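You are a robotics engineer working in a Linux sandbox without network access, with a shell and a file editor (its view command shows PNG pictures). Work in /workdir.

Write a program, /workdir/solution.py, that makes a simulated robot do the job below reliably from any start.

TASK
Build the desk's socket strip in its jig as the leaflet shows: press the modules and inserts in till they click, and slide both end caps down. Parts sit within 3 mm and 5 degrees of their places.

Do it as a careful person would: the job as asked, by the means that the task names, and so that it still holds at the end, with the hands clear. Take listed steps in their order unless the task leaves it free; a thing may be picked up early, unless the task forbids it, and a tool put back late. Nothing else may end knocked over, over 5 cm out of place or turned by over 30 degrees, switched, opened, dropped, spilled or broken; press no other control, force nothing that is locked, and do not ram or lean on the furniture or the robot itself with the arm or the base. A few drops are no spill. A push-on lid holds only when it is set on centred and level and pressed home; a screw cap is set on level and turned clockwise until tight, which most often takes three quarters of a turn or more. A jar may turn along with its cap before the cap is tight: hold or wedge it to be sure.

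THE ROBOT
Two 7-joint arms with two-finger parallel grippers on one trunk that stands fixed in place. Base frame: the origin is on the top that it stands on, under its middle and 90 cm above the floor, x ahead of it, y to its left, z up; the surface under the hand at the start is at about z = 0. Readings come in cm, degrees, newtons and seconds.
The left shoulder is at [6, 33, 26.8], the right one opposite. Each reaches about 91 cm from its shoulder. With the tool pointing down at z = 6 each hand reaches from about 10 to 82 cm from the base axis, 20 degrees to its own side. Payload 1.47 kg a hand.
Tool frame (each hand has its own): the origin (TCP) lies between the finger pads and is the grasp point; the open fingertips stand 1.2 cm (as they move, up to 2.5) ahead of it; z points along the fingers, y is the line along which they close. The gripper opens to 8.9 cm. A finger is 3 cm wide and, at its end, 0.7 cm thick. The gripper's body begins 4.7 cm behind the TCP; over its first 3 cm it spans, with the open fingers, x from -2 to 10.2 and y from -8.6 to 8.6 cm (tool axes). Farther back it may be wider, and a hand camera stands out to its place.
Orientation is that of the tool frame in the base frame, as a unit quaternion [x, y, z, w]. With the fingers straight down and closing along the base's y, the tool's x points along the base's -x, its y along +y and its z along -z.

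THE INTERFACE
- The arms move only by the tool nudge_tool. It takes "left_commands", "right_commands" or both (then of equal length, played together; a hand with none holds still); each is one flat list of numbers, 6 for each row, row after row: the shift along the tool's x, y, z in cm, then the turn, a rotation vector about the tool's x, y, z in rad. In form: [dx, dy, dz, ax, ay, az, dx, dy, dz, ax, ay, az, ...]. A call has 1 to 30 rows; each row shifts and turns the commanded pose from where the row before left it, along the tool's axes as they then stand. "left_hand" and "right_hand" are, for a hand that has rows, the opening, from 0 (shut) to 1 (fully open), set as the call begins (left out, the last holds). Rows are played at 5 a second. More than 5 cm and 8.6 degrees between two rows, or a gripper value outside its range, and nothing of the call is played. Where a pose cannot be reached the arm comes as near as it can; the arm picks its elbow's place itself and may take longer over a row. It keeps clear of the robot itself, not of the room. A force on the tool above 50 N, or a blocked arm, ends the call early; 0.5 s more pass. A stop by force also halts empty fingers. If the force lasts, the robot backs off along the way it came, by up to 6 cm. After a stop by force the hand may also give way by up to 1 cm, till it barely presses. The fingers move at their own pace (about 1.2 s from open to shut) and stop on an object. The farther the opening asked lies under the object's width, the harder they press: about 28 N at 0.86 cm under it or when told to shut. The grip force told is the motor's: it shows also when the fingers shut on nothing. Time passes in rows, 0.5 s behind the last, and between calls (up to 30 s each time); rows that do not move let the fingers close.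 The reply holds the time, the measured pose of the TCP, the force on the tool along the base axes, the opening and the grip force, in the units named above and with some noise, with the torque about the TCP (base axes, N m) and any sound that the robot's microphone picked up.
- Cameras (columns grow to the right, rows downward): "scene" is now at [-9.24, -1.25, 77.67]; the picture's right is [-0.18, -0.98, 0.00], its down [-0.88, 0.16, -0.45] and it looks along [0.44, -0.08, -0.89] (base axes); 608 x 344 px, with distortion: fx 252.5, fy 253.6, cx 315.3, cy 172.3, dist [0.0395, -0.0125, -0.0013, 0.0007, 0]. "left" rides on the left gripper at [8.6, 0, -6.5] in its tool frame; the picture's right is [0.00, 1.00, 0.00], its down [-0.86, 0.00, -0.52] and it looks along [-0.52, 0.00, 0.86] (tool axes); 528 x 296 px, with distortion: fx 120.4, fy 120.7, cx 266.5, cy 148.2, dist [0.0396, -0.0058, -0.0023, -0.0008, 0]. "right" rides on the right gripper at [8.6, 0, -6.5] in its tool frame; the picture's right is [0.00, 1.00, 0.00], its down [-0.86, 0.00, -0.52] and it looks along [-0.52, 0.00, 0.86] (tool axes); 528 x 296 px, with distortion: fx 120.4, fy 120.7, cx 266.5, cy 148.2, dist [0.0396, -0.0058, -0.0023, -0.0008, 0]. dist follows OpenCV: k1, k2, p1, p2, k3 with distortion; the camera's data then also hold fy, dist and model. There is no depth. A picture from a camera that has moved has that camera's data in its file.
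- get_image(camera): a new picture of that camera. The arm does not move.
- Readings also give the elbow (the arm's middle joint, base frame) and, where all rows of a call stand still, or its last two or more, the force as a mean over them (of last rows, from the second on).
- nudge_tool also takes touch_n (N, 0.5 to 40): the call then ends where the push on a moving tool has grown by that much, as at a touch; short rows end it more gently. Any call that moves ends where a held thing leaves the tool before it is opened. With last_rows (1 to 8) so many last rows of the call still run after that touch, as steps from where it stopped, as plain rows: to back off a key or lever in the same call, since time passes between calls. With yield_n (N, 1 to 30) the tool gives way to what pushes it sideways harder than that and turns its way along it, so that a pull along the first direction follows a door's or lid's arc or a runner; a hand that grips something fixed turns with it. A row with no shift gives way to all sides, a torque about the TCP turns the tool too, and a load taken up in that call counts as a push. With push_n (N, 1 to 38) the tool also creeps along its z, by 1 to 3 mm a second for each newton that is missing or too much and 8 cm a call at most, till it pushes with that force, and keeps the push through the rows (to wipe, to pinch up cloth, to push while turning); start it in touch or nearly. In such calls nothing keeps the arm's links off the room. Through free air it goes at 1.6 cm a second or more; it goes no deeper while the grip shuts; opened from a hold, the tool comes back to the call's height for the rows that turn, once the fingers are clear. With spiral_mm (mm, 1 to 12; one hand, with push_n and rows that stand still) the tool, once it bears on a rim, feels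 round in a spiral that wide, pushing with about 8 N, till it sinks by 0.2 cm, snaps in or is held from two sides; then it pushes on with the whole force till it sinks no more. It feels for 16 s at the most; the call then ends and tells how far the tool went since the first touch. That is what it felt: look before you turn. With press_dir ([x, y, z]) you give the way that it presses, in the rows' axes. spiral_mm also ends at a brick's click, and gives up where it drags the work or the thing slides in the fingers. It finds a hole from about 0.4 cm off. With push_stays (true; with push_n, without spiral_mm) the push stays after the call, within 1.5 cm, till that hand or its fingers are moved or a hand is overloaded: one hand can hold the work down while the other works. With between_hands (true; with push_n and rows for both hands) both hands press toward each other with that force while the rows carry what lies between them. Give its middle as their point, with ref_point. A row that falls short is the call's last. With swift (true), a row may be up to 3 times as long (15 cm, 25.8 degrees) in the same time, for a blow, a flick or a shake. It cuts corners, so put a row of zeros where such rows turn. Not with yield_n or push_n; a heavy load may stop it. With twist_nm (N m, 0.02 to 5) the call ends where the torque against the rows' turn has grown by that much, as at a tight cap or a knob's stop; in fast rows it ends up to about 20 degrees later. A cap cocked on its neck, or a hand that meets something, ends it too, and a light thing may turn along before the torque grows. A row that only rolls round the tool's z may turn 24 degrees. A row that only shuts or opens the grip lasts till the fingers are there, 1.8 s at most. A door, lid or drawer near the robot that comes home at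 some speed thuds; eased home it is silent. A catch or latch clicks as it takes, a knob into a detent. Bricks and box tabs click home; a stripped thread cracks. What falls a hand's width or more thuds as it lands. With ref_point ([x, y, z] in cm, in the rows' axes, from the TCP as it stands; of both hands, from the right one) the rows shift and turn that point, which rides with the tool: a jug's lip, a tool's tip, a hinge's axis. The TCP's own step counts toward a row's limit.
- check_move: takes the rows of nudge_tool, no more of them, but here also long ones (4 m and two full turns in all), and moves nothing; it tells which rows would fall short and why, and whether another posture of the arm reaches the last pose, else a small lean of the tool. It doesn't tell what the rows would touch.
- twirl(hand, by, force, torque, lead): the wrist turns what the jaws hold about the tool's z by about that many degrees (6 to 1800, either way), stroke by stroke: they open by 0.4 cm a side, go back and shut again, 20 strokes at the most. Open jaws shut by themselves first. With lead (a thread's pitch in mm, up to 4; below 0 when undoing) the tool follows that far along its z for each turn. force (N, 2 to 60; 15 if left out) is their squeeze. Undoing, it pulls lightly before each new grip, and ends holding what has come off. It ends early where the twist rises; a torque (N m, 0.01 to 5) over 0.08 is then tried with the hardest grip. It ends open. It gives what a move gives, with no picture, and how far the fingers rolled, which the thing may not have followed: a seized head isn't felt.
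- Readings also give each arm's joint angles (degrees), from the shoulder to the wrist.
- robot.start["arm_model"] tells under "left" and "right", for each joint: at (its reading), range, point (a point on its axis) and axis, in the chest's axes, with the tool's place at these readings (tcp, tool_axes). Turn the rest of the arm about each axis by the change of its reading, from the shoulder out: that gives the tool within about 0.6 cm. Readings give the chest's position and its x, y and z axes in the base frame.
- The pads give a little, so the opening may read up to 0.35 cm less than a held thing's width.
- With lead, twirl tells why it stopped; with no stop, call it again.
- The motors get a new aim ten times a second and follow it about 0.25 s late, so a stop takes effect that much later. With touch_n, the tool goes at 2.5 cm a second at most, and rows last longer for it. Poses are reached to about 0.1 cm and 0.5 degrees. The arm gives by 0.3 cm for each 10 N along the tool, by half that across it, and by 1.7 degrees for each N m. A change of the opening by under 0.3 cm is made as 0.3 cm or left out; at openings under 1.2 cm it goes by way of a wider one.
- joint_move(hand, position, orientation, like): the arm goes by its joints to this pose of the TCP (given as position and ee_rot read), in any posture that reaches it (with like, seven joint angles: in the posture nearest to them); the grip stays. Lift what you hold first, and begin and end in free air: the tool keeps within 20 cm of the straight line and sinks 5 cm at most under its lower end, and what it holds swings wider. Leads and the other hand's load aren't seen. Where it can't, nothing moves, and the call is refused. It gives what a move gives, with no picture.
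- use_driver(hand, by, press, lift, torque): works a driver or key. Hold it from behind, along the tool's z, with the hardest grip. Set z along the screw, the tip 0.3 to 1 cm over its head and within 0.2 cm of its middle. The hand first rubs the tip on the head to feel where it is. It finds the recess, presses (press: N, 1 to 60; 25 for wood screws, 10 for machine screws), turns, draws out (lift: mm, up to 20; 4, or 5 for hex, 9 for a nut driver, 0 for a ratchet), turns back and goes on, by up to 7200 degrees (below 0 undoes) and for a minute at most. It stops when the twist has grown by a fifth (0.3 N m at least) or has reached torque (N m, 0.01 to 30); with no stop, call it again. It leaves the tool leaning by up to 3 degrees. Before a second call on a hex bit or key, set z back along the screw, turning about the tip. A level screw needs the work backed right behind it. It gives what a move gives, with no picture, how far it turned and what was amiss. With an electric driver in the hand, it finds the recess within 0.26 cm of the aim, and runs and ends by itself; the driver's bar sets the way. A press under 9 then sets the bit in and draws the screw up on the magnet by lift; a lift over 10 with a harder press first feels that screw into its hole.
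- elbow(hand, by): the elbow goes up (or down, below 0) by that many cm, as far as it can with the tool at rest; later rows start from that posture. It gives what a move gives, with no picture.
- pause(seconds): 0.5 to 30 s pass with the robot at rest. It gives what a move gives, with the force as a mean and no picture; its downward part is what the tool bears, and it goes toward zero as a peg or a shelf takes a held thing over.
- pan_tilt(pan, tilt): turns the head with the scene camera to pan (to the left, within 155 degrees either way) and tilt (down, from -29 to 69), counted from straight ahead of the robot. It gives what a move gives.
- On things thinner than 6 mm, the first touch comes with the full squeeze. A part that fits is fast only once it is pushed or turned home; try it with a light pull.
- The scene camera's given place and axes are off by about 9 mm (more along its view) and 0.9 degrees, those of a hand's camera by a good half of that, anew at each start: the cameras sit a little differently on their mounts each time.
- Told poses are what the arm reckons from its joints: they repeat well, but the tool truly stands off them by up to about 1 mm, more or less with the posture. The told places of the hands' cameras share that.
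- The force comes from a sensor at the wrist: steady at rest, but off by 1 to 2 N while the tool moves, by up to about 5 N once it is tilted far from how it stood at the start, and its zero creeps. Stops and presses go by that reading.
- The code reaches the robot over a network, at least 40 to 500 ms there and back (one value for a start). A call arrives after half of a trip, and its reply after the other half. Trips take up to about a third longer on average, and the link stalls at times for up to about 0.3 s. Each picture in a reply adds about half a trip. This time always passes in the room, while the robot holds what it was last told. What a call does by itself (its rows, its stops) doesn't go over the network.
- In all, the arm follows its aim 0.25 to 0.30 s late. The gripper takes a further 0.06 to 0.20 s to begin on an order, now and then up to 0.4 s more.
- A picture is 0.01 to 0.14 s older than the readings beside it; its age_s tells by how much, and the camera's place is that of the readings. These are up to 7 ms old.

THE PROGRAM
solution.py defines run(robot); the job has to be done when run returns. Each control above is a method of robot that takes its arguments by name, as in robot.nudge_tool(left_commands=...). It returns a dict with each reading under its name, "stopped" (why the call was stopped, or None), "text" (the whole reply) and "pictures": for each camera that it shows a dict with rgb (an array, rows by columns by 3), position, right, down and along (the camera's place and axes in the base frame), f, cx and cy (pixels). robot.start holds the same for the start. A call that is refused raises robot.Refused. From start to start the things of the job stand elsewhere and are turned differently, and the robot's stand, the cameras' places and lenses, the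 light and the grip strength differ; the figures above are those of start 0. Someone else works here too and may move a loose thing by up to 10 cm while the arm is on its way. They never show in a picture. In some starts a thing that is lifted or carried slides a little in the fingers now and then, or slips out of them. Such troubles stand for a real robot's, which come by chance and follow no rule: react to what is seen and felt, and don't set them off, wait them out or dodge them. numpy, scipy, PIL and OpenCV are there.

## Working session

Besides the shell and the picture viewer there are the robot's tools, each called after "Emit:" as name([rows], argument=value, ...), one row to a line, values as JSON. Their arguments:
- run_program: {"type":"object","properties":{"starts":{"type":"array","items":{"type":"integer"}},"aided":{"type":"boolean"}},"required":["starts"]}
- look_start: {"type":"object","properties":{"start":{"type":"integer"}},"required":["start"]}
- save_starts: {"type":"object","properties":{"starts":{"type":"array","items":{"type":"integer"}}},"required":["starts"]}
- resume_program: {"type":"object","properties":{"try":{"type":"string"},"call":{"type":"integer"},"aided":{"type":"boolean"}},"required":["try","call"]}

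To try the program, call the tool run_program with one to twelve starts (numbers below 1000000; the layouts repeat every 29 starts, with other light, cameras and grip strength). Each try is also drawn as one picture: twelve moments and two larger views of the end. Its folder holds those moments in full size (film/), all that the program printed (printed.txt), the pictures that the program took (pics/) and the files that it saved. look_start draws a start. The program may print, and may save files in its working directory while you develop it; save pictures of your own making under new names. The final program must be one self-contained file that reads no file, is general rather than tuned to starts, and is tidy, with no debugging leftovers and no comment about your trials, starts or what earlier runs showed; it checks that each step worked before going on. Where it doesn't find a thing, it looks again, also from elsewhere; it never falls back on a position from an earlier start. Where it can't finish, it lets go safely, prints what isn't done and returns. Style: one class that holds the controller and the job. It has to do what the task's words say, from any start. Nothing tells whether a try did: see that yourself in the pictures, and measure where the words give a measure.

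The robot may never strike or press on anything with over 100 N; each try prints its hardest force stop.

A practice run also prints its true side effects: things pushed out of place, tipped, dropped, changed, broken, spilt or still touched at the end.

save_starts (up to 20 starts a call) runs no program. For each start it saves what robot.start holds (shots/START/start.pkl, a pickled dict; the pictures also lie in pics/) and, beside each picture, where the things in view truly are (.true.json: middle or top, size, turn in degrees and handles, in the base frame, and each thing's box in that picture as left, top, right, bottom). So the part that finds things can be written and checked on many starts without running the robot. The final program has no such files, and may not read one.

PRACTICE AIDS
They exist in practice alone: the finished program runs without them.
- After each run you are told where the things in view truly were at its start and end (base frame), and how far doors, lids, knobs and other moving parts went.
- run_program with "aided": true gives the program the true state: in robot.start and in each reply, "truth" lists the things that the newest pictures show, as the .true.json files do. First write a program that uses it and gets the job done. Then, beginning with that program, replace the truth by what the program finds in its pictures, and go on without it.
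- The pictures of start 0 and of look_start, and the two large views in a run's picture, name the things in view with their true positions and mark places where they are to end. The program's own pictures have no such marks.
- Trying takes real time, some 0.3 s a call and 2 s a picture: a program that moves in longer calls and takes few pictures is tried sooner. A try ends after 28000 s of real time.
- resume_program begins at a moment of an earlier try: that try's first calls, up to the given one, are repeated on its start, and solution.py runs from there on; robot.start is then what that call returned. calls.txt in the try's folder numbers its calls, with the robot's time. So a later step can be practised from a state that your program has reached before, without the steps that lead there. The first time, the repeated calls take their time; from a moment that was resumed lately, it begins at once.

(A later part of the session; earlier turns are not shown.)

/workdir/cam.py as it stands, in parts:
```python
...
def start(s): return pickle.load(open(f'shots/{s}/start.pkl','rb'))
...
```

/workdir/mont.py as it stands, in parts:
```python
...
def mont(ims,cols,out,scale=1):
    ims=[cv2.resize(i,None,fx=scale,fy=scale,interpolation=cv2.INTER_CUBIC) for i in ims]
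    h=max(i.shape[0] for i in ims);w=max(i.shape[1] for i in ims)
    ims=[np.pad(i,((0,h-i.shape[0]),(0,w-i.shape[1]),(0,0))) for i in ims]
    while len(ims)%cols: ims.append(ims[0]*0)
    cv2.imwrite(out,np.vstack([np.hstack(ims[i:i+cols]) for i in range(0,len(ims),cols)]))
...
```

```bash
cd /workdir && cat meas.py cam.py mont.py; cat /tmp/tab.py; python3 /tmp/tab.py | head -150
```

```text
import numpy as np, cv2, pickle, glob
from types import SimpleNamespace as NS
from scipy.spatial.transform import Rotation as Rot
from scipy.optimize import least_squares
from mont import mont
np.set_printoptions(suppress=True,precision=3,linewidth=200)
def rv(w): return Rot.from_rotvec(w).as_matrix()
def Rz(d): return rv([0,0,np.radians(d)])
def mkview(p):
    R=Rot.from_matrix(np.array([p['right'],p['down'],p['along']]).T).as_matrix()
    m=np.ones(p['rgb'].shape[:2],np.uint8); m[224:]=0; m[:3]=0; m[:,:3]=0; m[:,-3:]=0
    pl=np.array([[205,160],[228,160],[228,200],[215,232],[110,250],[160,200]])
    cv2.fillPoly(m,[pl,pl*[-1,1]+[531,0]],0)
    return NS(C0=np.array(p['position']),R0=R,C=np.array(p['position']),R=R,p=p,img=np.sqrt(p['rgb'].astype(np.float32)/255),free=m,hand=p.get('hand'))
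def mount(v,m): v.C=v.C0+v.R0@m[:3]; v.R=v.R0@rv(m[3:6])
def project(v,X):
    d=(X-v.C)@v.R; z=np.maximum(d[...,2],.1); x=np.clip(d[...,0]/z,-2.4,2.4); y=np.clip(d[...,1]/z,-1.5,1.5); p=v.p
    k1,k2,p1,p2,k3=p['dist']; r2=x*x+y*y; s=1+r2*(k1+r2*(k2+r2*k3))
    return np.stack([p['f']*(x*s+2*p1*x*y+p2*(r2+2*x*x))+p['cx'],p['fy']*(y*s+p1*(r2+2*y*y)+2*p2*x*y)+p['cy']],-1)+OFF
OFF=np.zeros(2)
def sample(img,uv,mode=cv2.INTER_LINEAR):
    m=uv.reshape(1,-1,2).astype(np.float32); n=m.shape[1]
    m=np.pad(m,((0,0),(0,-n%1024),(0,0))).reshape(-1,1024,2)
    o=cv2.remap(img,m,None,mode)
    return o.reshape(-1,*img.shape[2:])[:n].reshape(*uv.shape[:-1],*img.shape[2:])
def match(v,X,T,reach,img=None,sign=None):
    u=project(v,X); t=project(v,X+.01*T)-u; t/=np.linalg.norm(t,axis=1)[:,None]+1e-12; n=t[:,::-1]*[1,-1]
    s=np.arange(-reach-1,reach+1.01,.5); P=u[:,None]+s[:,None]*n[:,None]
    I=sample(v.img if img is None else img,P,cv2.INTER_CUBIC); g=I[:,2:]-I[:,:-2]
    if g.ndim==3:
        sg=np.sign(g.sum(-1)); g=np.linalg.norm(g,axis=-1)
    else: sg=np.sign(g); g=abs(g)
    if sign is not None:
        want=np.sign(((project(v,X+.01*sign)-u)*n).sum(1))[:,None]; g=g*(sg*want>=0)
    s=s[1:-1]
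    pk=(g[:,1:-1]>=g[:,2:])&(g[:,1:-1]>g[:,:-2])
    sc=g[:,1:-1]*pk*np.exp(-.5*(s[1:-1]/reach)**2); k=sc.argmax(1)+1; i=np.arange(len(k))
    a,b,c=g[i,k-1],g[i,k],g[i,k+1]; d=s[k]+.25*(a-c)/np.minimum(a-2*b+c,-1e-9)
    ok=(sc.max(1)>.03)&(sample(v.free,P,cv2.INTER_NEAREST).min(1)>0)
    return ok,u+d[:,None]*n,n
def seg(a,b,step):
    a,b=np.array(a,float),np.array(b,float); L=np.linalg.norm(b-a); n=step if isinstance(step,int) else max(1,int(L/step))
    return a+((np.arange(n)+1)/(n+1))[:,None]*(b-a),np.tile((b-a)/L,(n,1))
def rectify(v,o,ex,ey,w,h,res):
    a,b=np.meshgrid((np.arange(int(w*res))+.5)/res-w/2,(np.arange(int(h*res))+.5)/res-h/2)
    X=np.array(o)+a[...,None]*np.array(ex)+b[...,None]*np.array(ey); m=project(v,X).astype(np.float32)
    sx=np.linalg.norm(np.gradient(m,axis=1),axis=-1);sy=np.linalg.norm(np.gradient(m,axis=0),axis=-1)
    return cv2.remap(v.img,m,None,cv2.INTER_CUBIC),cv2.remap(v.free,m,None,0)*np.minimum(sx,sy)*res
def boardcal(V,b,free=False):
    def pts(v,x):
        hx,hy=14+x[6],31+x[7]; out=[]
        for sx,sy in [(1,0),(-1,0),(0,1),(0,-1)]:
            c=np.array([b[0]+sx*hx,b[1]+sy*hy,.8]); e=np.array([sy*hx,sx*hy,0])
            if (v.C0[:2]-b-[sx*14,sy*31])@[sx,sy]<-1: out.append(seg(c-e,c+e,60 if sx else 30))
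        return np.vstack([o[0] for o in out]),np.vstack([o[1] for o in out])
    x=np.zeros(10)
    for reach in [12,8,4,3,2,2]:
        M=[]
        for v in V:
            mount(v,x); X,T=pts(v,x); g=np.clip(np.log((v.img[...,1]+.01)/(v.img[...,0]+.01))*2,0,1)
            ok,u,n=match(v,X,T,reach,g if reach>2 else v.img**2*2); M.append((ok&(abs(u[:,0]-265)<235),u,n))
        def f(x):
            r=[x[:3]*.1,x[3:6]*5,x[6:8]*(1 if free else 100),x[8:]*(.01 if free else 100)]; OFF[:]=OFF0+x[8:]
            for v,(ok,u,n) in zip(V,M):
                mount(v,x); r.append(((project(v,pts(v,x)[0])-u)*n).sum(1)[ok])
            return np.concatenate(r)
        s=least_squares(f,x,loss='cauchy',f_scale=reach*.15); x=s.x
    f(x); return x,np.median(abs(s.fun))
OFF0=np.array([-.5,-.5]); OFF[:]=OFF0
import numpy as np, cv2, json, pickle
def proj(p,X):
    X=np.asarray(X,float); d=X-np.array(p['position'])
    z=d@np.array(p['along']); x=d@np.array(p['right'])/z; y=d@np.array(p['down'])/z
    k1,k2,p1,p2,k3=p['dist']; r2=x*x+y*y; s=1+r2*(k1+r2*(k2+r2*k3))
    u=x*s+2*p1*x*y+p2*(r2+2*x*x); v=y*s+p1*(r2+2*y*y)+2*p2*x*y
    return np.stack([p['f']*u+p['cx'],p.get('fy',p['f'])*v+p['cy']],-1)
def truth(s):
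    T={}
    for c in ['scene','left','right']:
        for t in json.load(open(f'shots/{s}/pics/000_{c}.true.json'))['things']:
            T[(t['name'],tuple(t['centre']))]=t
    return list(T.values())
def start(s): return pickle.load(open(f'shots/{s}/start.pkl','rb'))
def loadpic(f):
    p=json.load(open(f[:-4]+'.json')); p['rgb']=cv2.imread(f)[:,:,::-1].copy(); return p
def rect(p,o,ex,ey,w,h,res):
    u,v=np.meshgrid((np.arange(int(w*res))+.5)/res-w/2,(np.arange(int(h*res))+.5)/res-h/2)
    X=np.array(o)+u[...,None]*np.array(ex)+v[...,None]*np.array(ey)
    m=proj(p,X).astype(np.float32)
    return cv2.remap(p['rgb'],m[...,0],m[...,1],cv2.INTER_CUBIC)[:,:,::-1].copy()
import cv2,numpy as np,sys
def mont(ims,cols,out,scale=1):
    ims=[cv2.resize(i,None,fx=scale,fy=scale,interpolation=cv2.INTER_CUBIC) for i in ims]
    h=max(i.shape[0] for i in ims);w=max(i.shape[1] for i in ims)
    ims=[np.pad(i,((0,h-i.shape[0]),(0,w-i.shape[1]),(0,0))) for i in ims]
    while len(ims)%cols: ims.append(ims[0]*0)
    cv2.imwrite(out,np.vstack([np.hstack(ims[i:i+cols]) for i in range(0,len(ims),cols)]))
if __name__=='__main__':
    mont([cv2.imread(f) for f in sys.argv[4:]],int(sys.argv[2]),sys.argv[1],float(sys.argv[3]))
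import json,pickle,glob,sys,os
for s in sorted(int(x) for x in os.listdir('shots')):
    if len(sys.argv)>1 and str(s) not in sys.argv[1:]: continue
    d=pickle.load(open(f'shots/{s}/start.pkl','rb'))
    T={}
    for c in ['scene','left','right']:
        for t in json.load(open(f'shots/{s}/pics/000_{c}.true.json'))['things']:
            T[(t['name'],tuple(t['centre']))]=t
    p=d['pictures']
    print('==',s,'L',d['left_position'],'R',d['right_position'],'cam',p['scene']['position'],p['scene']['f'],p['scene']['rgb'].shape[:2],'hand f',p['left']['f'],p['right']['f'],p['left']['rgb'].shape[:2],d.get('head pan, tilt'))
    sh={'channel end cap':'cap','switch module':'sw','fuse module':'fu','white mains module':'wh','red mains module':'red','charging module':'chg','network module':'net','network insert':'ins','socket strip leaflet':'LEAF','green assembly board':'BOARD','socket strip channel':'CH'}
    print('  ','; '.join(f"{sh[t['name']]} {t['centre'][0]},{t['centre'][1]},{t['centre'][2]} y{t['yaw']:.0f}"+(f" TILT{t['tilt']}" if t.get('tilt') else '') for t in T.values() if t['name'] in sh))
== 0 L [36.54, 14.14, 31.25] R [36.83, -13.3, 35.46] cam [-9.24 -1.25 77.67] 252.5 (344, 608) hand f 120.4 120.4 (296, 528) [-10.4, 63.1]
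   cap 21.5,23.2,3.1 y90; cap 38.8,-23.4,3.1 y-128; sw 28.6,-14.7,3.1 y165; fu 41.4,5.7,3.1 y7; wh 39.7,14.5,2.9 y127; wh 30.7,-1.0,2.9 y63; red 30.0,16.8,2.9 y-132; chg 42.0,-11.8,2.9 y94; net 22.1,-32.0,2.7 y-143 TILT14; ins 23.3,18.7,2.0 y-135; ins 36.4,-3.1,2.0 y179; LEAF 56.9,-4.8,13.3 y-90; BOARD 28.5,0.0,1.1 y-90; CH 21.5,0.0,2.6 y-90
== 1 L [32.79, 21.44, 36.2] R [38.89, -4.37, 32.25] cam [  7.75   6.82 100.7 ] 431.8 (344, 608) hand f 120.4 120.4 (296, 528) None
   cap 21.7,31.7,3.1 y-41; cap 16.3,-12.9,3.1 y-13; sw 40.9,-9.6,3.1 y-43; fu 30.6,17.2,3.1 y-50; wh 39.4,22.3,2.9 y124; wh 31.9,-12.5,2.9 y81; red 30.8,26.1,2.9 y-116; chg 24.2,-12.5,2.9 y-4; net 25.9,-26.9,2.7 y-98 TILT20; ins 43.4,12.5,1.2 y-5; ins 29.8,-1.7,2.0 y10; LEAF 57.5,0.8,13.3 y-90; BOARD 28.5,5.0,1.1 y-90; CH 21.5,5.0,2.6 y-90
== 2 L [54.14, 30.5, 25.27] R [45.3, -9.4, 27.1] cam [-18.58 109.49  46.83] 471.0 (344, 608) hand f 120.4 120.4 (296, 528) None
   cap 22.0,24.7,3.1 y21; sw 27.8,-13.5,3.1 y63; fu 44.2,16.9,3.1 y0; wh 45.5,26.9,2.9 y-113; wh 46.7,-3.5,2.9 y74; red 34.1,26.8,2.9 y-143; chg 38.7,13.8,2.9 y0; net 38.3,-22.7,2.9 y61; ins 39.1,8.5,2.0 y-156; ins 38.4,-6.2,2.0 y79; LEAF 61.6,1.7,13.3 y-91; BOARD 33.5,5.0,1.1 y-90; CH 26.5,5.0,2.6 y-90
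== 3 L [44.72, 11.62, 28.29] R [40.87, -21.72, 25.37] cam [ 7.98 71.83 48.14] 471.0 (344, 608) hand f 120.4 120.4 (296, 528) None
   cap 50.5,19.4,1.4 y-141 TILT90; cap 46.3,-33.2,3.1 y68; sw 34.9,-20.1,3.1 y-127; fu 31.9,7.8,3.1 y12; wh 46.4,3.6,2.9 y-35; wh 43.0,-20.5,2.9 y-109; red 46.0,13.2,2.9 y-60; chg 38.9,-1.6,2.9 y178; net 18.0,-26.7,2.6 y-8 TILT14; ins 39.4,3.5,2.0 y-149; ins 34.3,-11.9,2.0 y-80; BOARD 33.5,-10.0,1.1 y-90; LEAF 62.2,-10.5,13.3 y-92; CH 26.5,-10.0,2.6 y-90
== 4 L [45.48, 8.46, 27.25] R [25.9, -67.77, 31.85] cam [ 6.95 61.18 45.83] 471.0 (344, 608) hand f 120.4 120.4 (296, 528) None
   cap 23.3,8.3,3.1 y-86; cap 22.9,-30.3,3.1 y149; sw 34.4,-23.7,3.1 y165; fu 30.1,7.5,3.1 y129; wh 41.6,3.5,2.9 y37; wh 41.6,-27.7,2.9 y-7; red 44.9,14.8,2.9 y158; chg 34.7,-4.0,2.9 y157; net 35.6,-38.7,2.9 y82; ins 46.5,-3.2,2.0 y-177; ins 27.7,-26.4,2.0 y170; LEAF 62.6,-6.2,13.3 y-90; BOARD 33.5,-10.0,1.1 y-90; CH 26.5,-10.0,2.6 y-90
== 5 L [40.21, 22.89, 27.3] R [37.46, -11.28, 30.38] cam [11.05 77.08 32.66] 471.0 (344, 608) hand f 120.4 120.4 (296, 528) None
   cap 22.4,18.1,3.1 y151; cap 37.6,-32.7,2.8 y165 TILT12; sw 32.8,-17.4,3.1 y-83; fu 33.5,4.8,3.1 y-80; wh 39.0,24.5,2.9 y107; wh 32.3,-10.3,2.9 y74; red 30.0,15.2,2.9 y-132; chg 29.1,0.3,2.9 y83; net 18.5,-20.8,2.9 y155; ins 41.0,3.2,2.0 y58; ins 45.6,-12.8,0.8 y-176 TILT85; LEAF 57.0,-4.3,13.3 y-92; BOARD 28.5,0.0,1.1 y-90; CH 21.5,0.0,2.6 y-90
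== 6 L [41.92, 27.59, 26.02] R [38.36, -8.01, 34.83] cam [13.08 86.31 43.63] 471.0 (344, 608) hand f 120.4 120.4 (296, 528) None
   cap 19.3,31.4,3.1 y-22; cap 41.4,-17.1,3.1 y-98; sw 26.7,-7.6,3.1 y-153; fu 35.2,24.9,3.1 y147; wh 29.1,25.7,2.9 y177; wh 38.3,-0.2,2.9 y115; red 31.3,12.5,2.9 y-97; chg 42.2,28.9,2.9 y148; net 30.7,-20.5,2.9 y126; ins 42.0,21.8,2.0 y179; ins 32.8,3.8,2.0 y-18; LEAF 57.8,16.3,13.3 y-96; BOARD 28.5,10.0,1.1 y-90; CH 21.5,10.0,2.6 y-90
== 7 L [40.16, 23.03, 27.46] R [36.59, -13.98, 36.08] cam [  2.45 -73.22  49.53] 471.0 (344, 608) hand f 120.4 120.4 (296, 528) None
   cap 33.1,32.3,3.1 y113; cap 30.1,-25.4,3.1 y135; sw 23.1,-11.8,3.1 y-97; fu 39.7,6.3,3.1 y113; wh 39.7,25.4,2.9 y-35; wh 30.3,-0.2,2.9 y-114; red 32.9,8.5,2.9 y-94; chg 27.8,23.6,2.9 y72; net 41.6,-22.6,2.9 y-51; ins 39.8,16.3,2.0 y75; ins 40.7,-10.9,2.0 y-153; LEAF 54.9,4.2,13.3 y-92; BOARD 28.5,5.0,1.1 y-90; CH 21.5,5.0,2.6 y-90
== 8 L [36.87, 13.1, 32.65] R [35.01, -17.4, 34.95] cam [ 10.33 -82.75  32.13] 471.0 (344, 608) hand f 120.4 120.4 (296, 528) None
   cap 41.5,25.3,3.1 y103; cap 31.0,-30.3,3.1 y-18; sw 34.5,-22.0,3.1 y-90; fu 34.8,3.8,3.1 y-16; wh 40.0,10.5,2.9 y-90; wh 40.8,-12.8,2.9 y-166; red 36.5,19.0,2.9 y-90; chg 33.0,-2.9,2.9 y173; net 18.1,-27.3,2.6 y80 TILT14; ins 45.5,7.7,2.0 y-92; ins 47.2,-6.3,2.0 y140; CH 26.5,-5.0,2.6 y-90; BOARD 33.5,-5.0,1.1 y-90; LEAF 62.9,-5.0,13.3 y-94
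== 9 L [36.81, 13.37, 35.1] R [39.45, -24.19, 27.47] cam [ 8.12 78.29 32.55] 471.0 (344, 608) hand f 120.4 120.4 (296, 528) None
   cap 46.5,25.6,3.1 y-163; cap 36.0,-29.7,3.1 y-57; sw 34.5,-22.0,3.1 y-90; fu 33.3,-0.6,3.1 y-9; wh 36.7,17.0,2.9 y144; wh 37.4,-14.0,2.9 y-18; red 28.7,14.9,2.9 y49; chg 44.4,-18.2,2.9 y-26; net 20.8,-34.4,2.9 y91; ins 40.3,6.0,2.0 y21; ins 43.9,-23.8,2.0 y-15; BOARD 33.5,-5.0,1.1 y-90; CH 26.5,-5.0,2.6 y-90; LEAF 61.0,2.4,13.3 y-93
== 10 L [40.48, 22.35, 31.68] R [44.11, -14.02, 27.81] cam [  8.84 -77.25  40.87] 471.0 (344, 608) hand f 120.4 120.4 (296, 528) None
   cap 15.1,12.7,1.4 y-85 TILT90; cap 45.1,-23.2,3.1 y-69; sw 34.5,-12.0,3.1 y-90; fu 35.9,21.9,3.1 y36; wh 44.5,20.9,2.9 y-113; wh 40.1,-6.8,2.9 y-173; red 36.5,29.0,2.9 y-90; chg 46.6,-2.6,2.9 y150; net 18.2,-24.2,2.6 y80 TILT14; ins 31.1,29.3,2.0 y-92; ins 42.5,-12.0,2.0 y-90; LEAF 62.5,-6.4,13.3 y-92; BOARD 33.5,5.0,1.1 y-90; CH 26.5,5.0,2.6 y-90
== 11 L [42.11, 19.28, 28.25] R [43.3, -16.38, 29.41] cam [ 1.6  74.43 51.18] 471.0 (344, 608) hand f 120.4 120.4 (296, 528) None
   cap 17.8,24.1,3.1 y-160; cap 16.0,-20.0,3.1 y-147; sw 31.9,-17.2,3.1 y36; fu 39.0,5.3,3.1 y-59; wh 38.6,19.6,2.9 y1; wh 38.2,-9.1,2.9 y161; red 26.0,21.0,2.9 y-147; chg 40.9,-1.7,2.9 y106; net 19.1,-27.3,2.9 y65; ins 29.0,11.5,2.0 y156; ins 41.3,-17.0,2.0 y-114; LEAF 58.7,2.7,13.3 y-96; BOARD 28.5,0.0,1.1 y-90
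== 12 L [45.92, 5.28, 23.19] R [35.36, -29.9, 33.76] cam [ 2.82 71.44 44.56] 450.4 (344, 608) hand f 120.4 120.4 (296, 528) None
   cap 28.9,26.1,1.3 y-83 TILT85; cap 38.5,-31.5,3.1 y-153; sw 34.1,-24.3,3.1 y-121; fu 29.7,-4.7,3.1 y99; wh 37.0,4.4,2.9 y47; wh 40.8,-14.5,2.9 y-64; red 28.3,10.2,2.9 y-89; chg 39.4,11.3,2.9 y76; net 33.1,-40.7,2.9 y-85; ins 28.3,0.6,2.0 y-42; ins 28.8,-15.6,2.0 y-72; LEAF 57.5,-12.3,13.3 y-90; BOARD 28.5,-10.0,1.1 y-90; CH 21.5,-10.0,2.6 y-90
== 13 L [43.93, 14.52, 29.51] R [34.59, -18.46, 34.43] cam [ -3.08  -8.79 100.79] 389.5 (344, 608) hand f 120.4 120.4 (296, 528) None
   cap 14.5,25.5,3.1 y-71; cap 19.9,-26.9,3.1 y-23; sw 29.5,-17.0,3.1 y-90; fu 33.1,5.9,3.1 y172; wh 30.5,14.0,2.9 y51; wh 36.7,-5.4,2.9 y39; red 40.2,18.0,2.9 y-35; chg 42.0,10.0,2.9 y-166; net 27.6,-24.5,2.9 y38; ins 37.0,6.3,2.0 y70; ins 35.1,-16.7,2.0 y44; LEAF 57.5,2.0,13.3 y-93; BOARD 28.5,0.0,1.1 y-90; CH 21.5,0.0,2.6 y-90
== 14 L [35.45, 16.59, 33.84] R [37.99, -9.35, 34.17] cam [ 6.49 82.51 47.93] 425.2 (344, 608) hand f 120.4 120.4 (296, 528) None
   cap 25.5,34.4,1.3 y-106 TILT85; cap 15.0,-11.3,3.1 y0; sw 28.5,-6.5,3.1 y156; fu 40.1,7.0,3.1 y-53; wh 40.7,18.0,2.9 y-159; wh 37.4,-7.4,2.9 y-173; red 30.5,22.6,2.9 y108; chg 42.1,1.4,2.9 y75; net 39.5,-28.1,2.9 y114; ins 31.8,15.9,2.0 y105; ins 40.0,-14.4,2.0 y-123; LEAF 58.0,1.8,13.3 y-93; BOARD 28.5,0.0,1.1 y-90; CH 21.5,0.0,2.6 y-90
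== 15 L [50.7, 8.97, 31.15] R [33.72, -31.77, 35.48] cam [12.83 62.42 42.41] 471.0 (344, 608) hand f 120.4 120.4 (296, 528) None
   cap 27.1,8.9,3.1 y-10; cap 22.1,-31.4,3.1 y151; sw 45.3,-28.0,3.1 y9; fu 39.6,-9.2,3.1 y15; wh 46.7,0.0,2.9 y-178; wh 35.3,-23.6,2.9 y-73; red 35.1,8.5,2.9 y11; chg 44.7,9.4,2.9 y-170; net 46.8,-37.3,2.9 y-164; ins 35.0,1.6,2.0 y76; ins 46.0,-19.4,2.0 y-171; LEAF 62.5,-8.1,13.3 y-88; BOARD 33.5,-10.0,1.1 y-90; CH 26.5,-10.0,2.6 y-90
== 16 L [46.27, -1.03, 32.65] R [40.94, -39.7, 30.31] cam [-10.07 -88.94  39.27] 471.0 (344, 608) hand f 120.4 120.4 (296, 528) None
   cap 22.7,-32.2,3.1 y-123; sw 37.3,-27.2,3.1 y-55; fu 40.1,-9.3,3.1 y-111; wh 44.3,4.0,2.9 y83; wh 35.3,-19.3,2.9 y2; red 39.2,14.1,2.9 y17; chg 47.4,-10.0,2.9 y23; net 22.6,-42.1,2.7 y-180 TILT19; ins 39.1,8.5,2.0 y-101; ins 48.4,-16.0,1.2 y6; LEAF 62.2,-9.5,13.3 y-90; BOARD 33.5,-10.0,1.1 y-90; CH 26.5,-10.0,2.6 y-90
== 17 L [42.85, 17.45, 30.81] R [37.12, -12.41, 34.73] cam [ 7.56 72.01 52.65] 466.9 (344, 608) hand f 120.4 120.4 (296, 528) None
   cap 15.2,21.6,1.3 y2 TILT85; cap 44.6,-28.4,3.1 y55; sw 40.6,-17.8,3.1 y-102; fu 43.9,6.4,3.1 y110; wh 36.5,15.3,2.9 y-7; wh 35.0,-7.3,2.9 y69; red 46.2,18.3,2.9 y-64; chg 44.0,-1.0,2.9 y-171; net 18.5,-18.3,2.7 y41 TILT14; ins 37.8,10.0,2.0 y138; ins 41.2,-13.6,2.0 y31; LEAF 62.3,-8.5,13.3 y-94; BOARD 33.5,0.0,1.1 y-90; CH 26.5,0.0,2.6 y-90
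== 18 L [42.1, 27.22, 26.99] R [37.92, -9.71, 30.08] cam [  3.56 -71.87  49.74] 471.0 (344, 608) hand f 120.4 120.4 (296, 528) None
   cap 25.0,26.6,3.1 y2; cap 41.4,-24.2,3.1 y124; sw 37.9,-5.1,3.1 y95; fu 43.8,13.5,3.1 y-94; wh 42.8,18.7,2.9 y102; wh 40.9,1.0,2.9 y-19; red 35.9,16.0,2.9 y169; chg 46.3,-8.6,2.9 y173; net 33.4,-16.9,2.9 y86; ins 45.6,8.6,2.0 y-134; ins 40.0,-9.6,2.0 y-155; LEAF 61.3,-5.7,13.3 y-95; BOARD 33.5,5.0,1.1 y-90; CH 26.5,5.0,2.6 y-90
== 19 L [34.88, 17.84, 33.59] R [37.75, -10.49, 35.11] cam [13.98 78.65 36.69] 471.0 (344, 608) hand f 120.4 120.4 (296, 528) None
   cap 21.6,25.4,3.1 y37; cap 17.3,-29.0,3.1 y20; sw 28.6,-9.5,3.1 y-17; fu 31.4,6.7,3.1 y-124; wh 31.3,13.9,2.9 y-38; wh 24.3,-18.4,2.9 y80; red 36.9,24.5,2.9 y-5; chg 44.6,24.1,1.1 y180 TILT88; net 34.7,-24.6,2.9 y140; ins 45.3,7.4,0.9 y-101 TILT84; ins 41.8,-12.1,2.0 y140; LEAF 58.4,0.8,13.3 y-92; BOARD 28.5,0.0,1.1 y-90; CH 21.5,0.0,2.6 y-90
== 20 L [35.95, 15.54, 33.99] R [42.51, -18.23, 30.3] cam [ 7.57 74.29 47.45] 453.7 (344, 608) hand f 120.4 120.4 (296, 528) None
   cap 19.1,24.4,3.1 y23; sw 39.6,-0.5,3.1 y-28; fu 26.9,24.6,3.1 y-110; wh 41.1,13.1,2.9 y-81; wh 29.2,-10.7,2.9 y176; red 28.3,17.4,2.9 y92; chg 29.8,0.4,2.9 y-44; net 28.3,-32.4,2.6 y119 TILT13; ins 35.9,22.5,2.0 y156; ins 34.4,-11.6,2.0 y-60; LEAF 57.7,-0.4,13.3 y-92; BOARD 28.5,0.0,1.1 y-90; CH 21.5,0.0,2.6 y-90
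== 21 L [42.37, 18.59, 26.55] R [39.84, -23.5, 26.71] cam [ 1.39 64.49 49.61] 457.1 (344, 608) hand f 120.4 120.4 (296, 528) None
   cap 23.6,19.2,3.1 y3; cap 21.5,-25.2,3.1 y15; sw 38.4,-5.8,3.1 y-76; fu 40.8,3.5,3.1 y-163; wh 40.0,10.5,2.9 y-90; wh 43.5,-15.2,2.9 y-4; red 32.6,19.6,2.9 y-26; chg 49.6,12.2,1.4 y-178 TILT76; net 41.2,-37.1,2.7 y-147 TILT14; ins 45.0,2.0,2.0 y53; ins 33.6,-11.5,2.0 y-146; BOARD 33.5,-5.0,1.1 y-90; CH 26.5,-5.0,2.6 y-90
== 22 L [38.67, 6.01, 30.81] R [38.59, -25.42, 29.03] cam [10.67 69.38 52.94] 431.2 (344, 608) hand f 120.4 120.4 (296, 528) None
   cap 22.5,22.8,2.8 y178 TILT12; cap 40.6,-39.4,3.1 y-167; sw 29.5,-27.0,3.1 y-90; fu 30.9,0.0,3.1 y8; wh 38.7,8.5,2.9 y-127; wh 34.8,-21.5,2.9 y-93; red 31.5,14.0,2.9 y-90; chg 32.3,-10.8,2.9 y-98; net 20.7,-34.6,2.9 y115; ins 25.0,14.3,2.0 y108; ins 45.0,-26.6,0.8 y160 TILT85; LEAF 58.0,-8.7,13.3 y-95; BOARD 28.5,-10.0,1.1 y-90; CH 21.5,-10.0,2.6 y-90
== 23 L [38.17, 8.93, 34.75] R [41.57, -20.32, 28.94] cam [ 2.08 71.83 30.82] 471.0 (344, 608) hand f 120.4 120.4 (296, 528) None
   cap 22.7,20.6,3.1 y-92; cap 38.2,-31.2,3.1 y-32; sw 37.0,-21.0,3.1 y85; fu 36.2,0.2,3.1 y5; wh 36.7,9.0,2.9 y115; wh 35.4,-12.6,2.9 y-154; red 46.1,11.0,2.9 y-143; chg 45.9,-8.2,2.9 y11; net 45.6,-24.3,2.9 y-110; ins 44.0,19.0,2.0 y-90; ins 49.8,-16.9,0.8 y-161 TILT85; BOARD 33.5,-5.0,1.1 y-90; LEAF 61.5,-2.0,13.3 y-89; CH 26.5,-5.0,2.6 y-90
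== 24 L [37.39, 27.14, 29.4] R [38.94, -4.11, 31.67] cam [  4.73 -78.69  33.46] 471.0 (344, 608) hand f 120.4 120.4 (296, 528) None
   cap 23.7,33.3,3.1 y-59; cap 32.9,-27.8,2.8 y-146 TILT11; sw 33.2,-0.5,3.1 y-179; fu 36.7,13.0,3.1 y-20; wh 38.9,22.0,2.9 y43; wh 45.4,1.7,2.9 y71; red 36.5,29.0,2.9 y-90; chg 37.6,5.9,2.9 y14; net 24.9,-18.2,2.9 y145; ins 45.3,17.9,2.0 y-121; ins 49.9,-9.3,0.9 y89 TILT84; BOARD 33.5,5.0,1.1 y-90; LEAF 61.4,4.3,13.3 y-90; CH 26.5,5.0,2.6 y-90
== 25 L [40.15, 23.02, 32.86] R [38.66, -6.19, 30.27] cam [ -4.48 109.22  54.03] 471.0 (344, 608) hand f 120.4 120.4 (296, 528) None
   cap 23.3,25.3,3.1 y-32; cap 34.4,-20.2,3.1 y82; sw 46.6,2.0,3.1 y88; fu 43.2,11.8,3.1 y-157; wh 39.0,19.0,2.9 y100; wh 39.9,-5.1,2.9 y-130; red 39.5,25.8,2.9 y-176; chg 41.5,-12.0,2.9 y-79; net 45.8,-21.3,2.9 y-168; ins 44.9,27.6,2.0 y127; ins 35.8,-11.0,2.0 y28; BOARD 33.5,5.0,1.1 y-90; CH 26.5,5.0,2.6 y-90; LEAF 63.0,4.4,13.3 y-94
== 26 L [32.82, 32.66, 36.23] R [46.31, -0.35, 33.3] cam [ 5.   80.15 48.75] 471.0 (344, 608) hand f 120.4 120.4 (296, 528) None
   cap 26.1,28.3,3.1 y-173; cap 19.7,3.2,3.1 y1; sw 37.5,-8.8,3.1 y105; fu 42.2,16.7,3.1 y-145; wh 36.7,25.0,2.9 y-8; wh 41.6,-1.4,2.9 y-46; red 32.3,34.9,2.9 y-109; chg 34.9,6.1,2.9 y-132; net 39.7,-19.8,2.9 y44; ins 46.7,22.1,2.0 y118; ins 46.0,4.4,2.0 y133; LEAF 61.8,16.1,13.3 y-88; BOARD 33.5,10.0,1.1 y-90; CH 26.5,10.0,2.6 y-90
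== 27 L [37.07, 12.79, 30.28] R [41.97, -19.54, 26.91] cam [21.55 75.39 53.04] 466.8 (344, 608) hand f 120.4 120.4 (296, 528) None
   cap 20.8,23.4,3.1 y155; cap 43.9,-32.5,3.1 y-154; sw 37.6,-21.5,3.1 y10; fu 34.7,0.3,3.1 y-32; wh 28.1,15.4,2.9 y-20; wh 44.3,-10.8,2.9 y21; red 40.0,12.0,2.9 y90; chg 45.0,4.2,2.9 y-4; net 24.2,-27.9,2.9 y24; ins 35.0,12.7,2.0 y144; ins 33.5,-23.8,2.0 y65; LEAF 62.0,-8.5,13.3 y-97; BOARD 33.5,-5.0,1.1 y-90; CH 26.5,-5.0,2.6 y-90
== 28 L [34.77, 18.04, 35.94] R [35.19, -17.16, 33.01] cam [ 0.55 70.34 52.97] 436.9 (344, 608) hand f 120.4 120.4 (296, 528) None
   cap 22.1,27.5,3.1 y-145; cap 16.2,-18.9,3.1 y-163; sw 35.1,-12.8,3.1 y118; fu 38.5,9.5,3.1 y-162; wh 30.1,15.4,2.9 y-135; wh 38.6,-6.4,2.9 y-83; red 30.2,24.4,2.9 y-74; chg 41.8,2.6,2.9 y-167; net 24.1,-30.6,2.9 y128; ins 36.7,17.2,2.0 y63; ins 34.5,-17.4,2.0 y28; BOARD 28.5,0.0,1.1 y-90; CH 21.5,0.0,2.6 y-90; LEAF 57.5,3.8,13.3 y-88
== 29 L [34.53, 18.47, 34.46] R [36.94, -13.05, 35.31] cam [ 4.59 69.82 49.52] 441.6 (344, 608) hand f 120.4 120.4 (296, 528) None
   cap 21.5,23.2,3.1 y90; cap 38.8,-23.4,3.1 y-128; sw 28.6,-14.7,3.1 y165; fu 41.4,5.7,3.1 y7; wh 39.7,14.5,2.9 y127; wh 30.7,-1.0,2.9 y63; red 30.0,16.8,2.9 y-132; chg 42.0,-11.8,2.9 y94; net 22.1,-32.0,2.7 y-143 TILT14; ins 23.3,18.7,2.0 y-135; ins 36.4,-3.1,2.0 y179; LEAF 56.9,-4.8,13.3 y-90; BOARD 28.5,0.0,1.1 y-90; CH 21.5,0.0,2.6 y-90
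== 30 L [39.49, 24.1, 31.36] R [38.88, -5.13, 35.6] cam [ 10.49 -78.83  31.57] 471.0 (344, 608) hand f 120.4 120.4 (296, 528) None
   cap 21.7,31.7,3.1 y-41; cap 16.3,-12.9,3.1 y-13; sw 40.9,-9.6,3.1 y-43; fu 30.6,17.2,3.1 y-50; wh 39.4,22.3,2.9 y124; wh 31.9,-12.5,2.9 y81; red 30.8,26.1,2.9 y-116; chg 24.2,-12.5,2.9 y-4; net 25.9,-26.9,2.7 y-98 TILT20; ins 43.4,12.5,1.2 y-5; ins 29.8,-1.7,2.0 y10; LEAF 57.5,0.8,13.3 y-90; BOARD 28.5,5.0,1.1 y-90; CH 21.5,5.0,2.6 y-90
== 31 L [38.32, 25.84, 33.87] R [38.43, -7.57, 34.86] cam [12.26 77.63 43.2 ] 471.0 (344, 608) hand f 120.4 120.4 (296, 528) None
   cap 22.0,24.7,3.1 y21; cap 16.2,-6.7,1.3 y-5 TILT85; sw 27.8,-13.5,3.1 y63; fu 44.2,16.9,3.1 y0; wh 45.5,26.9,2.9 y-113; wh 46.7,-3.5,2.9 y74; red 34.1,26.8,2.9 y-143; chg 38.7,13.8,2.9 y0; net 38.3,-22.7,2.9 y61; ins 39.1,8.5,2.0 y-156; ins 38.4,-6.2,2.0 y79; LEAF 61.6,1.7,13.3 y-91; BOARD 33.5,5.0,1.1 y-90; CH 26.5,5.0,2.6 y-90
== 32 L [37.85, 9.73, 28.98] R [41.53, -20.44, 25.65] cam [ -5.09 -84.31  37.25] 471.0 (344, 608) hand f 120.4 120.4 (296, 528) None
   cap 50.5,19.4,1.4 y-141 TILT90; cap 46.3,-33.2,3.1 y68; sw 34.9,-20.1,3.1 y-127; fu 31.9,7.8,3.1 y12; wh 46.4,3.6,2.9 y-35; wh 43.0,-20.5,2.9 y-109; red 46.0,13.2,2.9 y-60; chg 38.9,-1.6,2.9 y178; net 18.0,-26.7,2.6 y-8 TILT14; ins 39.4,3.5,2.0 y-149; ins 34.3,-11.9,2.0 y-80; LEAF 62.2,-10.5,13.3 y-92; BOARD 33.5,-10.0,1.1 y-90; CH 26.5,-10.0,2.6 y-90
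== 58 L [40.27, 22.82, 31.47] R [35.1, -17.38, 32.63] cam [ 2.03 14.95 97.46] 422.0 (344, 608) hand f 120.4 120.4 (296, 528) None
   cap 21.5,23.2,3.1 y90; cap 38.8,-23.4,3.1 y-128; sw 28.6,-14.7,3.1 y165; fu 41.4,5.7,3.1 y7; wh 39.7,14.5,2.9 y127; wh 30.7,-1.0,2.9 y63; red 30.0,16.8,2.9 y-132; chg 42.0,-11.8,2.9 y94; net 22.1,-32.0,2.7 y-143 TILT14; ins 23.3,18.7,2.0 y-135; ins 36.4,-3.1,2.0 y179; LEAF 56.9,-4.8,13.3 y-90; BOARD 28.5,0.0,1.1 y-90; CH 21.5,0.0,2.6 y-90
== 61 L [37.59, 11.04, 33.32] R [40.19, -22.94, 31.57] cam [11.98 73.05 46.63] 471.0 (344, 608) hand f 120.4 120.4 (296, 528) None
   cap 50.5,19.4,1.4 y-141 TILT90; cap 46.3,-33.2,3.1 y68; sw 34.9,-20.1,3.1 y-127; fu 31.9,7.8,3.1 y12; wh 46.4,3.6,2.9 y-35; wh 43.0,-20.5,2.9 y-109; red 46.0,13.2,2.9 y-60; chg 38.9,-1.6,2.9 y178; net 18.0,-26.7,2.6 y-8 TILT14; ins 39.4,3.5,2.0 y-149; ins 34.3,-11.9,2.0 y-80; LEAF 62.2,-10.5,13.3 y-92; BOARD 33.5,-10.0,1.1 y-90; CH 26.5,-10.0,2.6 y-90
== 87 L [43.3, 16.32, 25.63] R [36.02, -15.43, 35.79] cam [ 3.53 69.45 49.82] 434.9 (344, 608) hand f 120.4 120.4 (296, 528) None
   cap 21.5,23.2,3.1 y90; cap 38.8,-23.4,3.1 y-128; sw 28.6,-14.7,3.1 y165; fu 41.4,5.7,3.1 y7; wh 39.7,14.5,2.9 y127; wh 30.7,-1.0,2.9 y63; red 30.0,16.8,2.9 y-132; chg 42.0,-11.8,2.9 y94; net 22.1,-32.0,2.7 y-143 TILT14; ins 23.3,18.7,2.0 y-135; ins 36.4,-3.1,2.0 y179; LEAF 56.9,-4.8,13.3 y-90; BOARD 28.5,0.0,1.1 y-90; CH 21.5,0.0,2.6 y-90
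```

```bash
cd /workdir && python3 -c "
import pickle,cv2
from mont import mont
L=pickle.load(open('runs/006_start19/log.pkl','rb'))
print([(p['hand'],p['tag']) for p in L])
print({k:(v if k not in('rgb','truth') else None) for k,v in L[0].items()})
mont([p['rgb'][:,:,::-1].copy() for p in L[:10]+L[-2:]],3,'/tmp/m.png',1.1)
d=pickle.load(open('shots/0/start.pkl','rb')); print(d['arm_model']); print(d.keys())
"
```

```text
[('left', 's'), ('left', 's'), ('left', 's'), ('left', 's'), ('left', 's'), ('left', 's'), ('left', 'c'), ('left', 'c'), ('left', 'c'), ('left', 'c'), ('right', 's'), ('right', 's'), ('right', 's'), ('right', 's'), ('right', 's'), ('right', 's'), ('right', 'c'), ('right', 'c'), ('right', 'c'), ('right', 'c'), ('right', 'g'), ('right', 'g'), ('right', 'g')]
{'position': array([30.42, 38.06, 24.02]), 'right': array([9.907e-01, 1.363e-01, 3.000e-04]), 'down': array([ 0.1162, -0.8463,  0.52  ]), 'along': array([ 0.0711, -0.5151, -0.8541]), 'f': 120.4, 'cx': 266.5, 'cy': 148.2, 'fy': 120.7, 'dist': array([ 0.0396, -0.0058, -0.0023, -0.0008,  0.    ]), 'model': 'radial', 'age_s': 0.102, 'rgb': None, 'tag': 's', 'hand': 'left', 'truth': None, 'state': {'left_position': [31.68, 29.45, 17.5], 'left_ee_rot': [0.657, 0.753, -0.001, 0.002], 'left_contact_force': [-0.1, 0.0, 0.0], 'left_moment': [0.0, -0.01, 0.0], 'left_grip_width': 8.88, 'left_gripper_force': 0.0, 'left_joint angles': [6.0, -41.3, 1.7, 160.8, 1.5, 60.4, 104.3], 'left_elbow': [-9.3, 34.39, 52.29], 'right_position': [29.98, -41.99, 30.03], 'right_ee_rot': [1.0, 0.001, -0.001, -0.001], 'right_contact_force': [0.2, -0.2, 0.1], 'right_moment': [0.03, 0.03, -0.01], 'right_grip_width': 8.88, 'right_gripper_force': 0.0, 'right_joint angles': [-19.2, -44.7, -0.9, 141.9, -0.6, 82.9, -19.9], 'right_elbow':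 [-9.99, -27.49, 51.3]}}
{'left': {'at': [61.4, -26.04, -23.87, 125.63, -10.46, 78.66, -138.21], 'range': [[-175.0, 175.0], [-116.0, 118.0], [-175.0, 175.0], [-3.0, 181.0], [-175.0, 175.0], [-95.0, 178.0], [-175.0, 175.0]], 'point': [[6.0, 33.0, 0.0], [6.0, 33.0, 0.0], [-0.16, 44.29, 26.33], [3.77, 41.52, 28.44], [30.86, 19.19, 29.16], [30.86, 19.19, 29.16], [36.53, 14.13, 19.45]], 'axis': [[0.0, 0.0, -1.0], [0.878, 0.4787, 0.0], [0.2102, -0.3855, -0.8985], [0.6288, 0.757, -0.1777], [-0.7309, 0.6534, 0.1971], [0.6666, 0.7455, 0.0003], [0.0001, -0.0005, 1.0]], 'slides': [False, False, False, False, False, False, False], 'tcp': [36.52, 14.14, 4.47], 'tool_axes': [[-1.0, 0.0003, 0.0001], [0.0003, 1.0, 0.0005], [-0.0001, 0.0005, -1.0]]}, 'right': {'at': [59.23, -23.41, -20.89, 117.31, -8.14, 84.78, -139.34], 'range': [[-175.0, 175.0], [-116.0, 118.0], [-175.0, 175.0], [-3.0, 181.0], [-175.0, 175.0], [-95.0, 178.0], [-175.0, 175.0]], 'point': [[6.0, -33.0, 0.0], [6.0, -33.0, 0.0], [0.04, -43.0, 26.89], [3.96, -40.09, 28.84], [31.07, -18.24, 33.36], [31.07, -18.24, 33.36], [36.83, -13.29, 23.65]], 'axis': [[0.0, 0.0, 1.0], [-0.8593, 0.5115, 0.0], [-0.2033, -0.3415, 0.9177], [-0.6353, 0.7591, 0.1417], [0.7552, 0.6491, -0.0912], [-0.6518, 0.7584, 0.0007], [-0.0006, 0.0004, -1.0]], 'slides': [False, False, False, False, False, False, False], 'tcp': [36.82, -13.28, 8.67], 'tool_axes': [[-1.0, -0.0002, 0.0006], [-0.0002, 1.0, 0.0004], [-0.0006, 0.0004, -1.0]]}}
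dict_keys(['stopped', 'text', 'time_s', 'left_position', 'left_ee_rot', 'left_contact_force', 'left_moment', 'left_grip_width', 'left_gripper_force', 'left_joint angles', 'left_elbow', 'right_position', 'right_ee_rot', 'right_contact_force', 'right_moment', 'right_grip_width', 'right_gripper_force', 'right_joint angles', 'right_elbow', 'chest position', 'chest axes', 'head pan, tilt', 'pictures', 'arm_model'])
```

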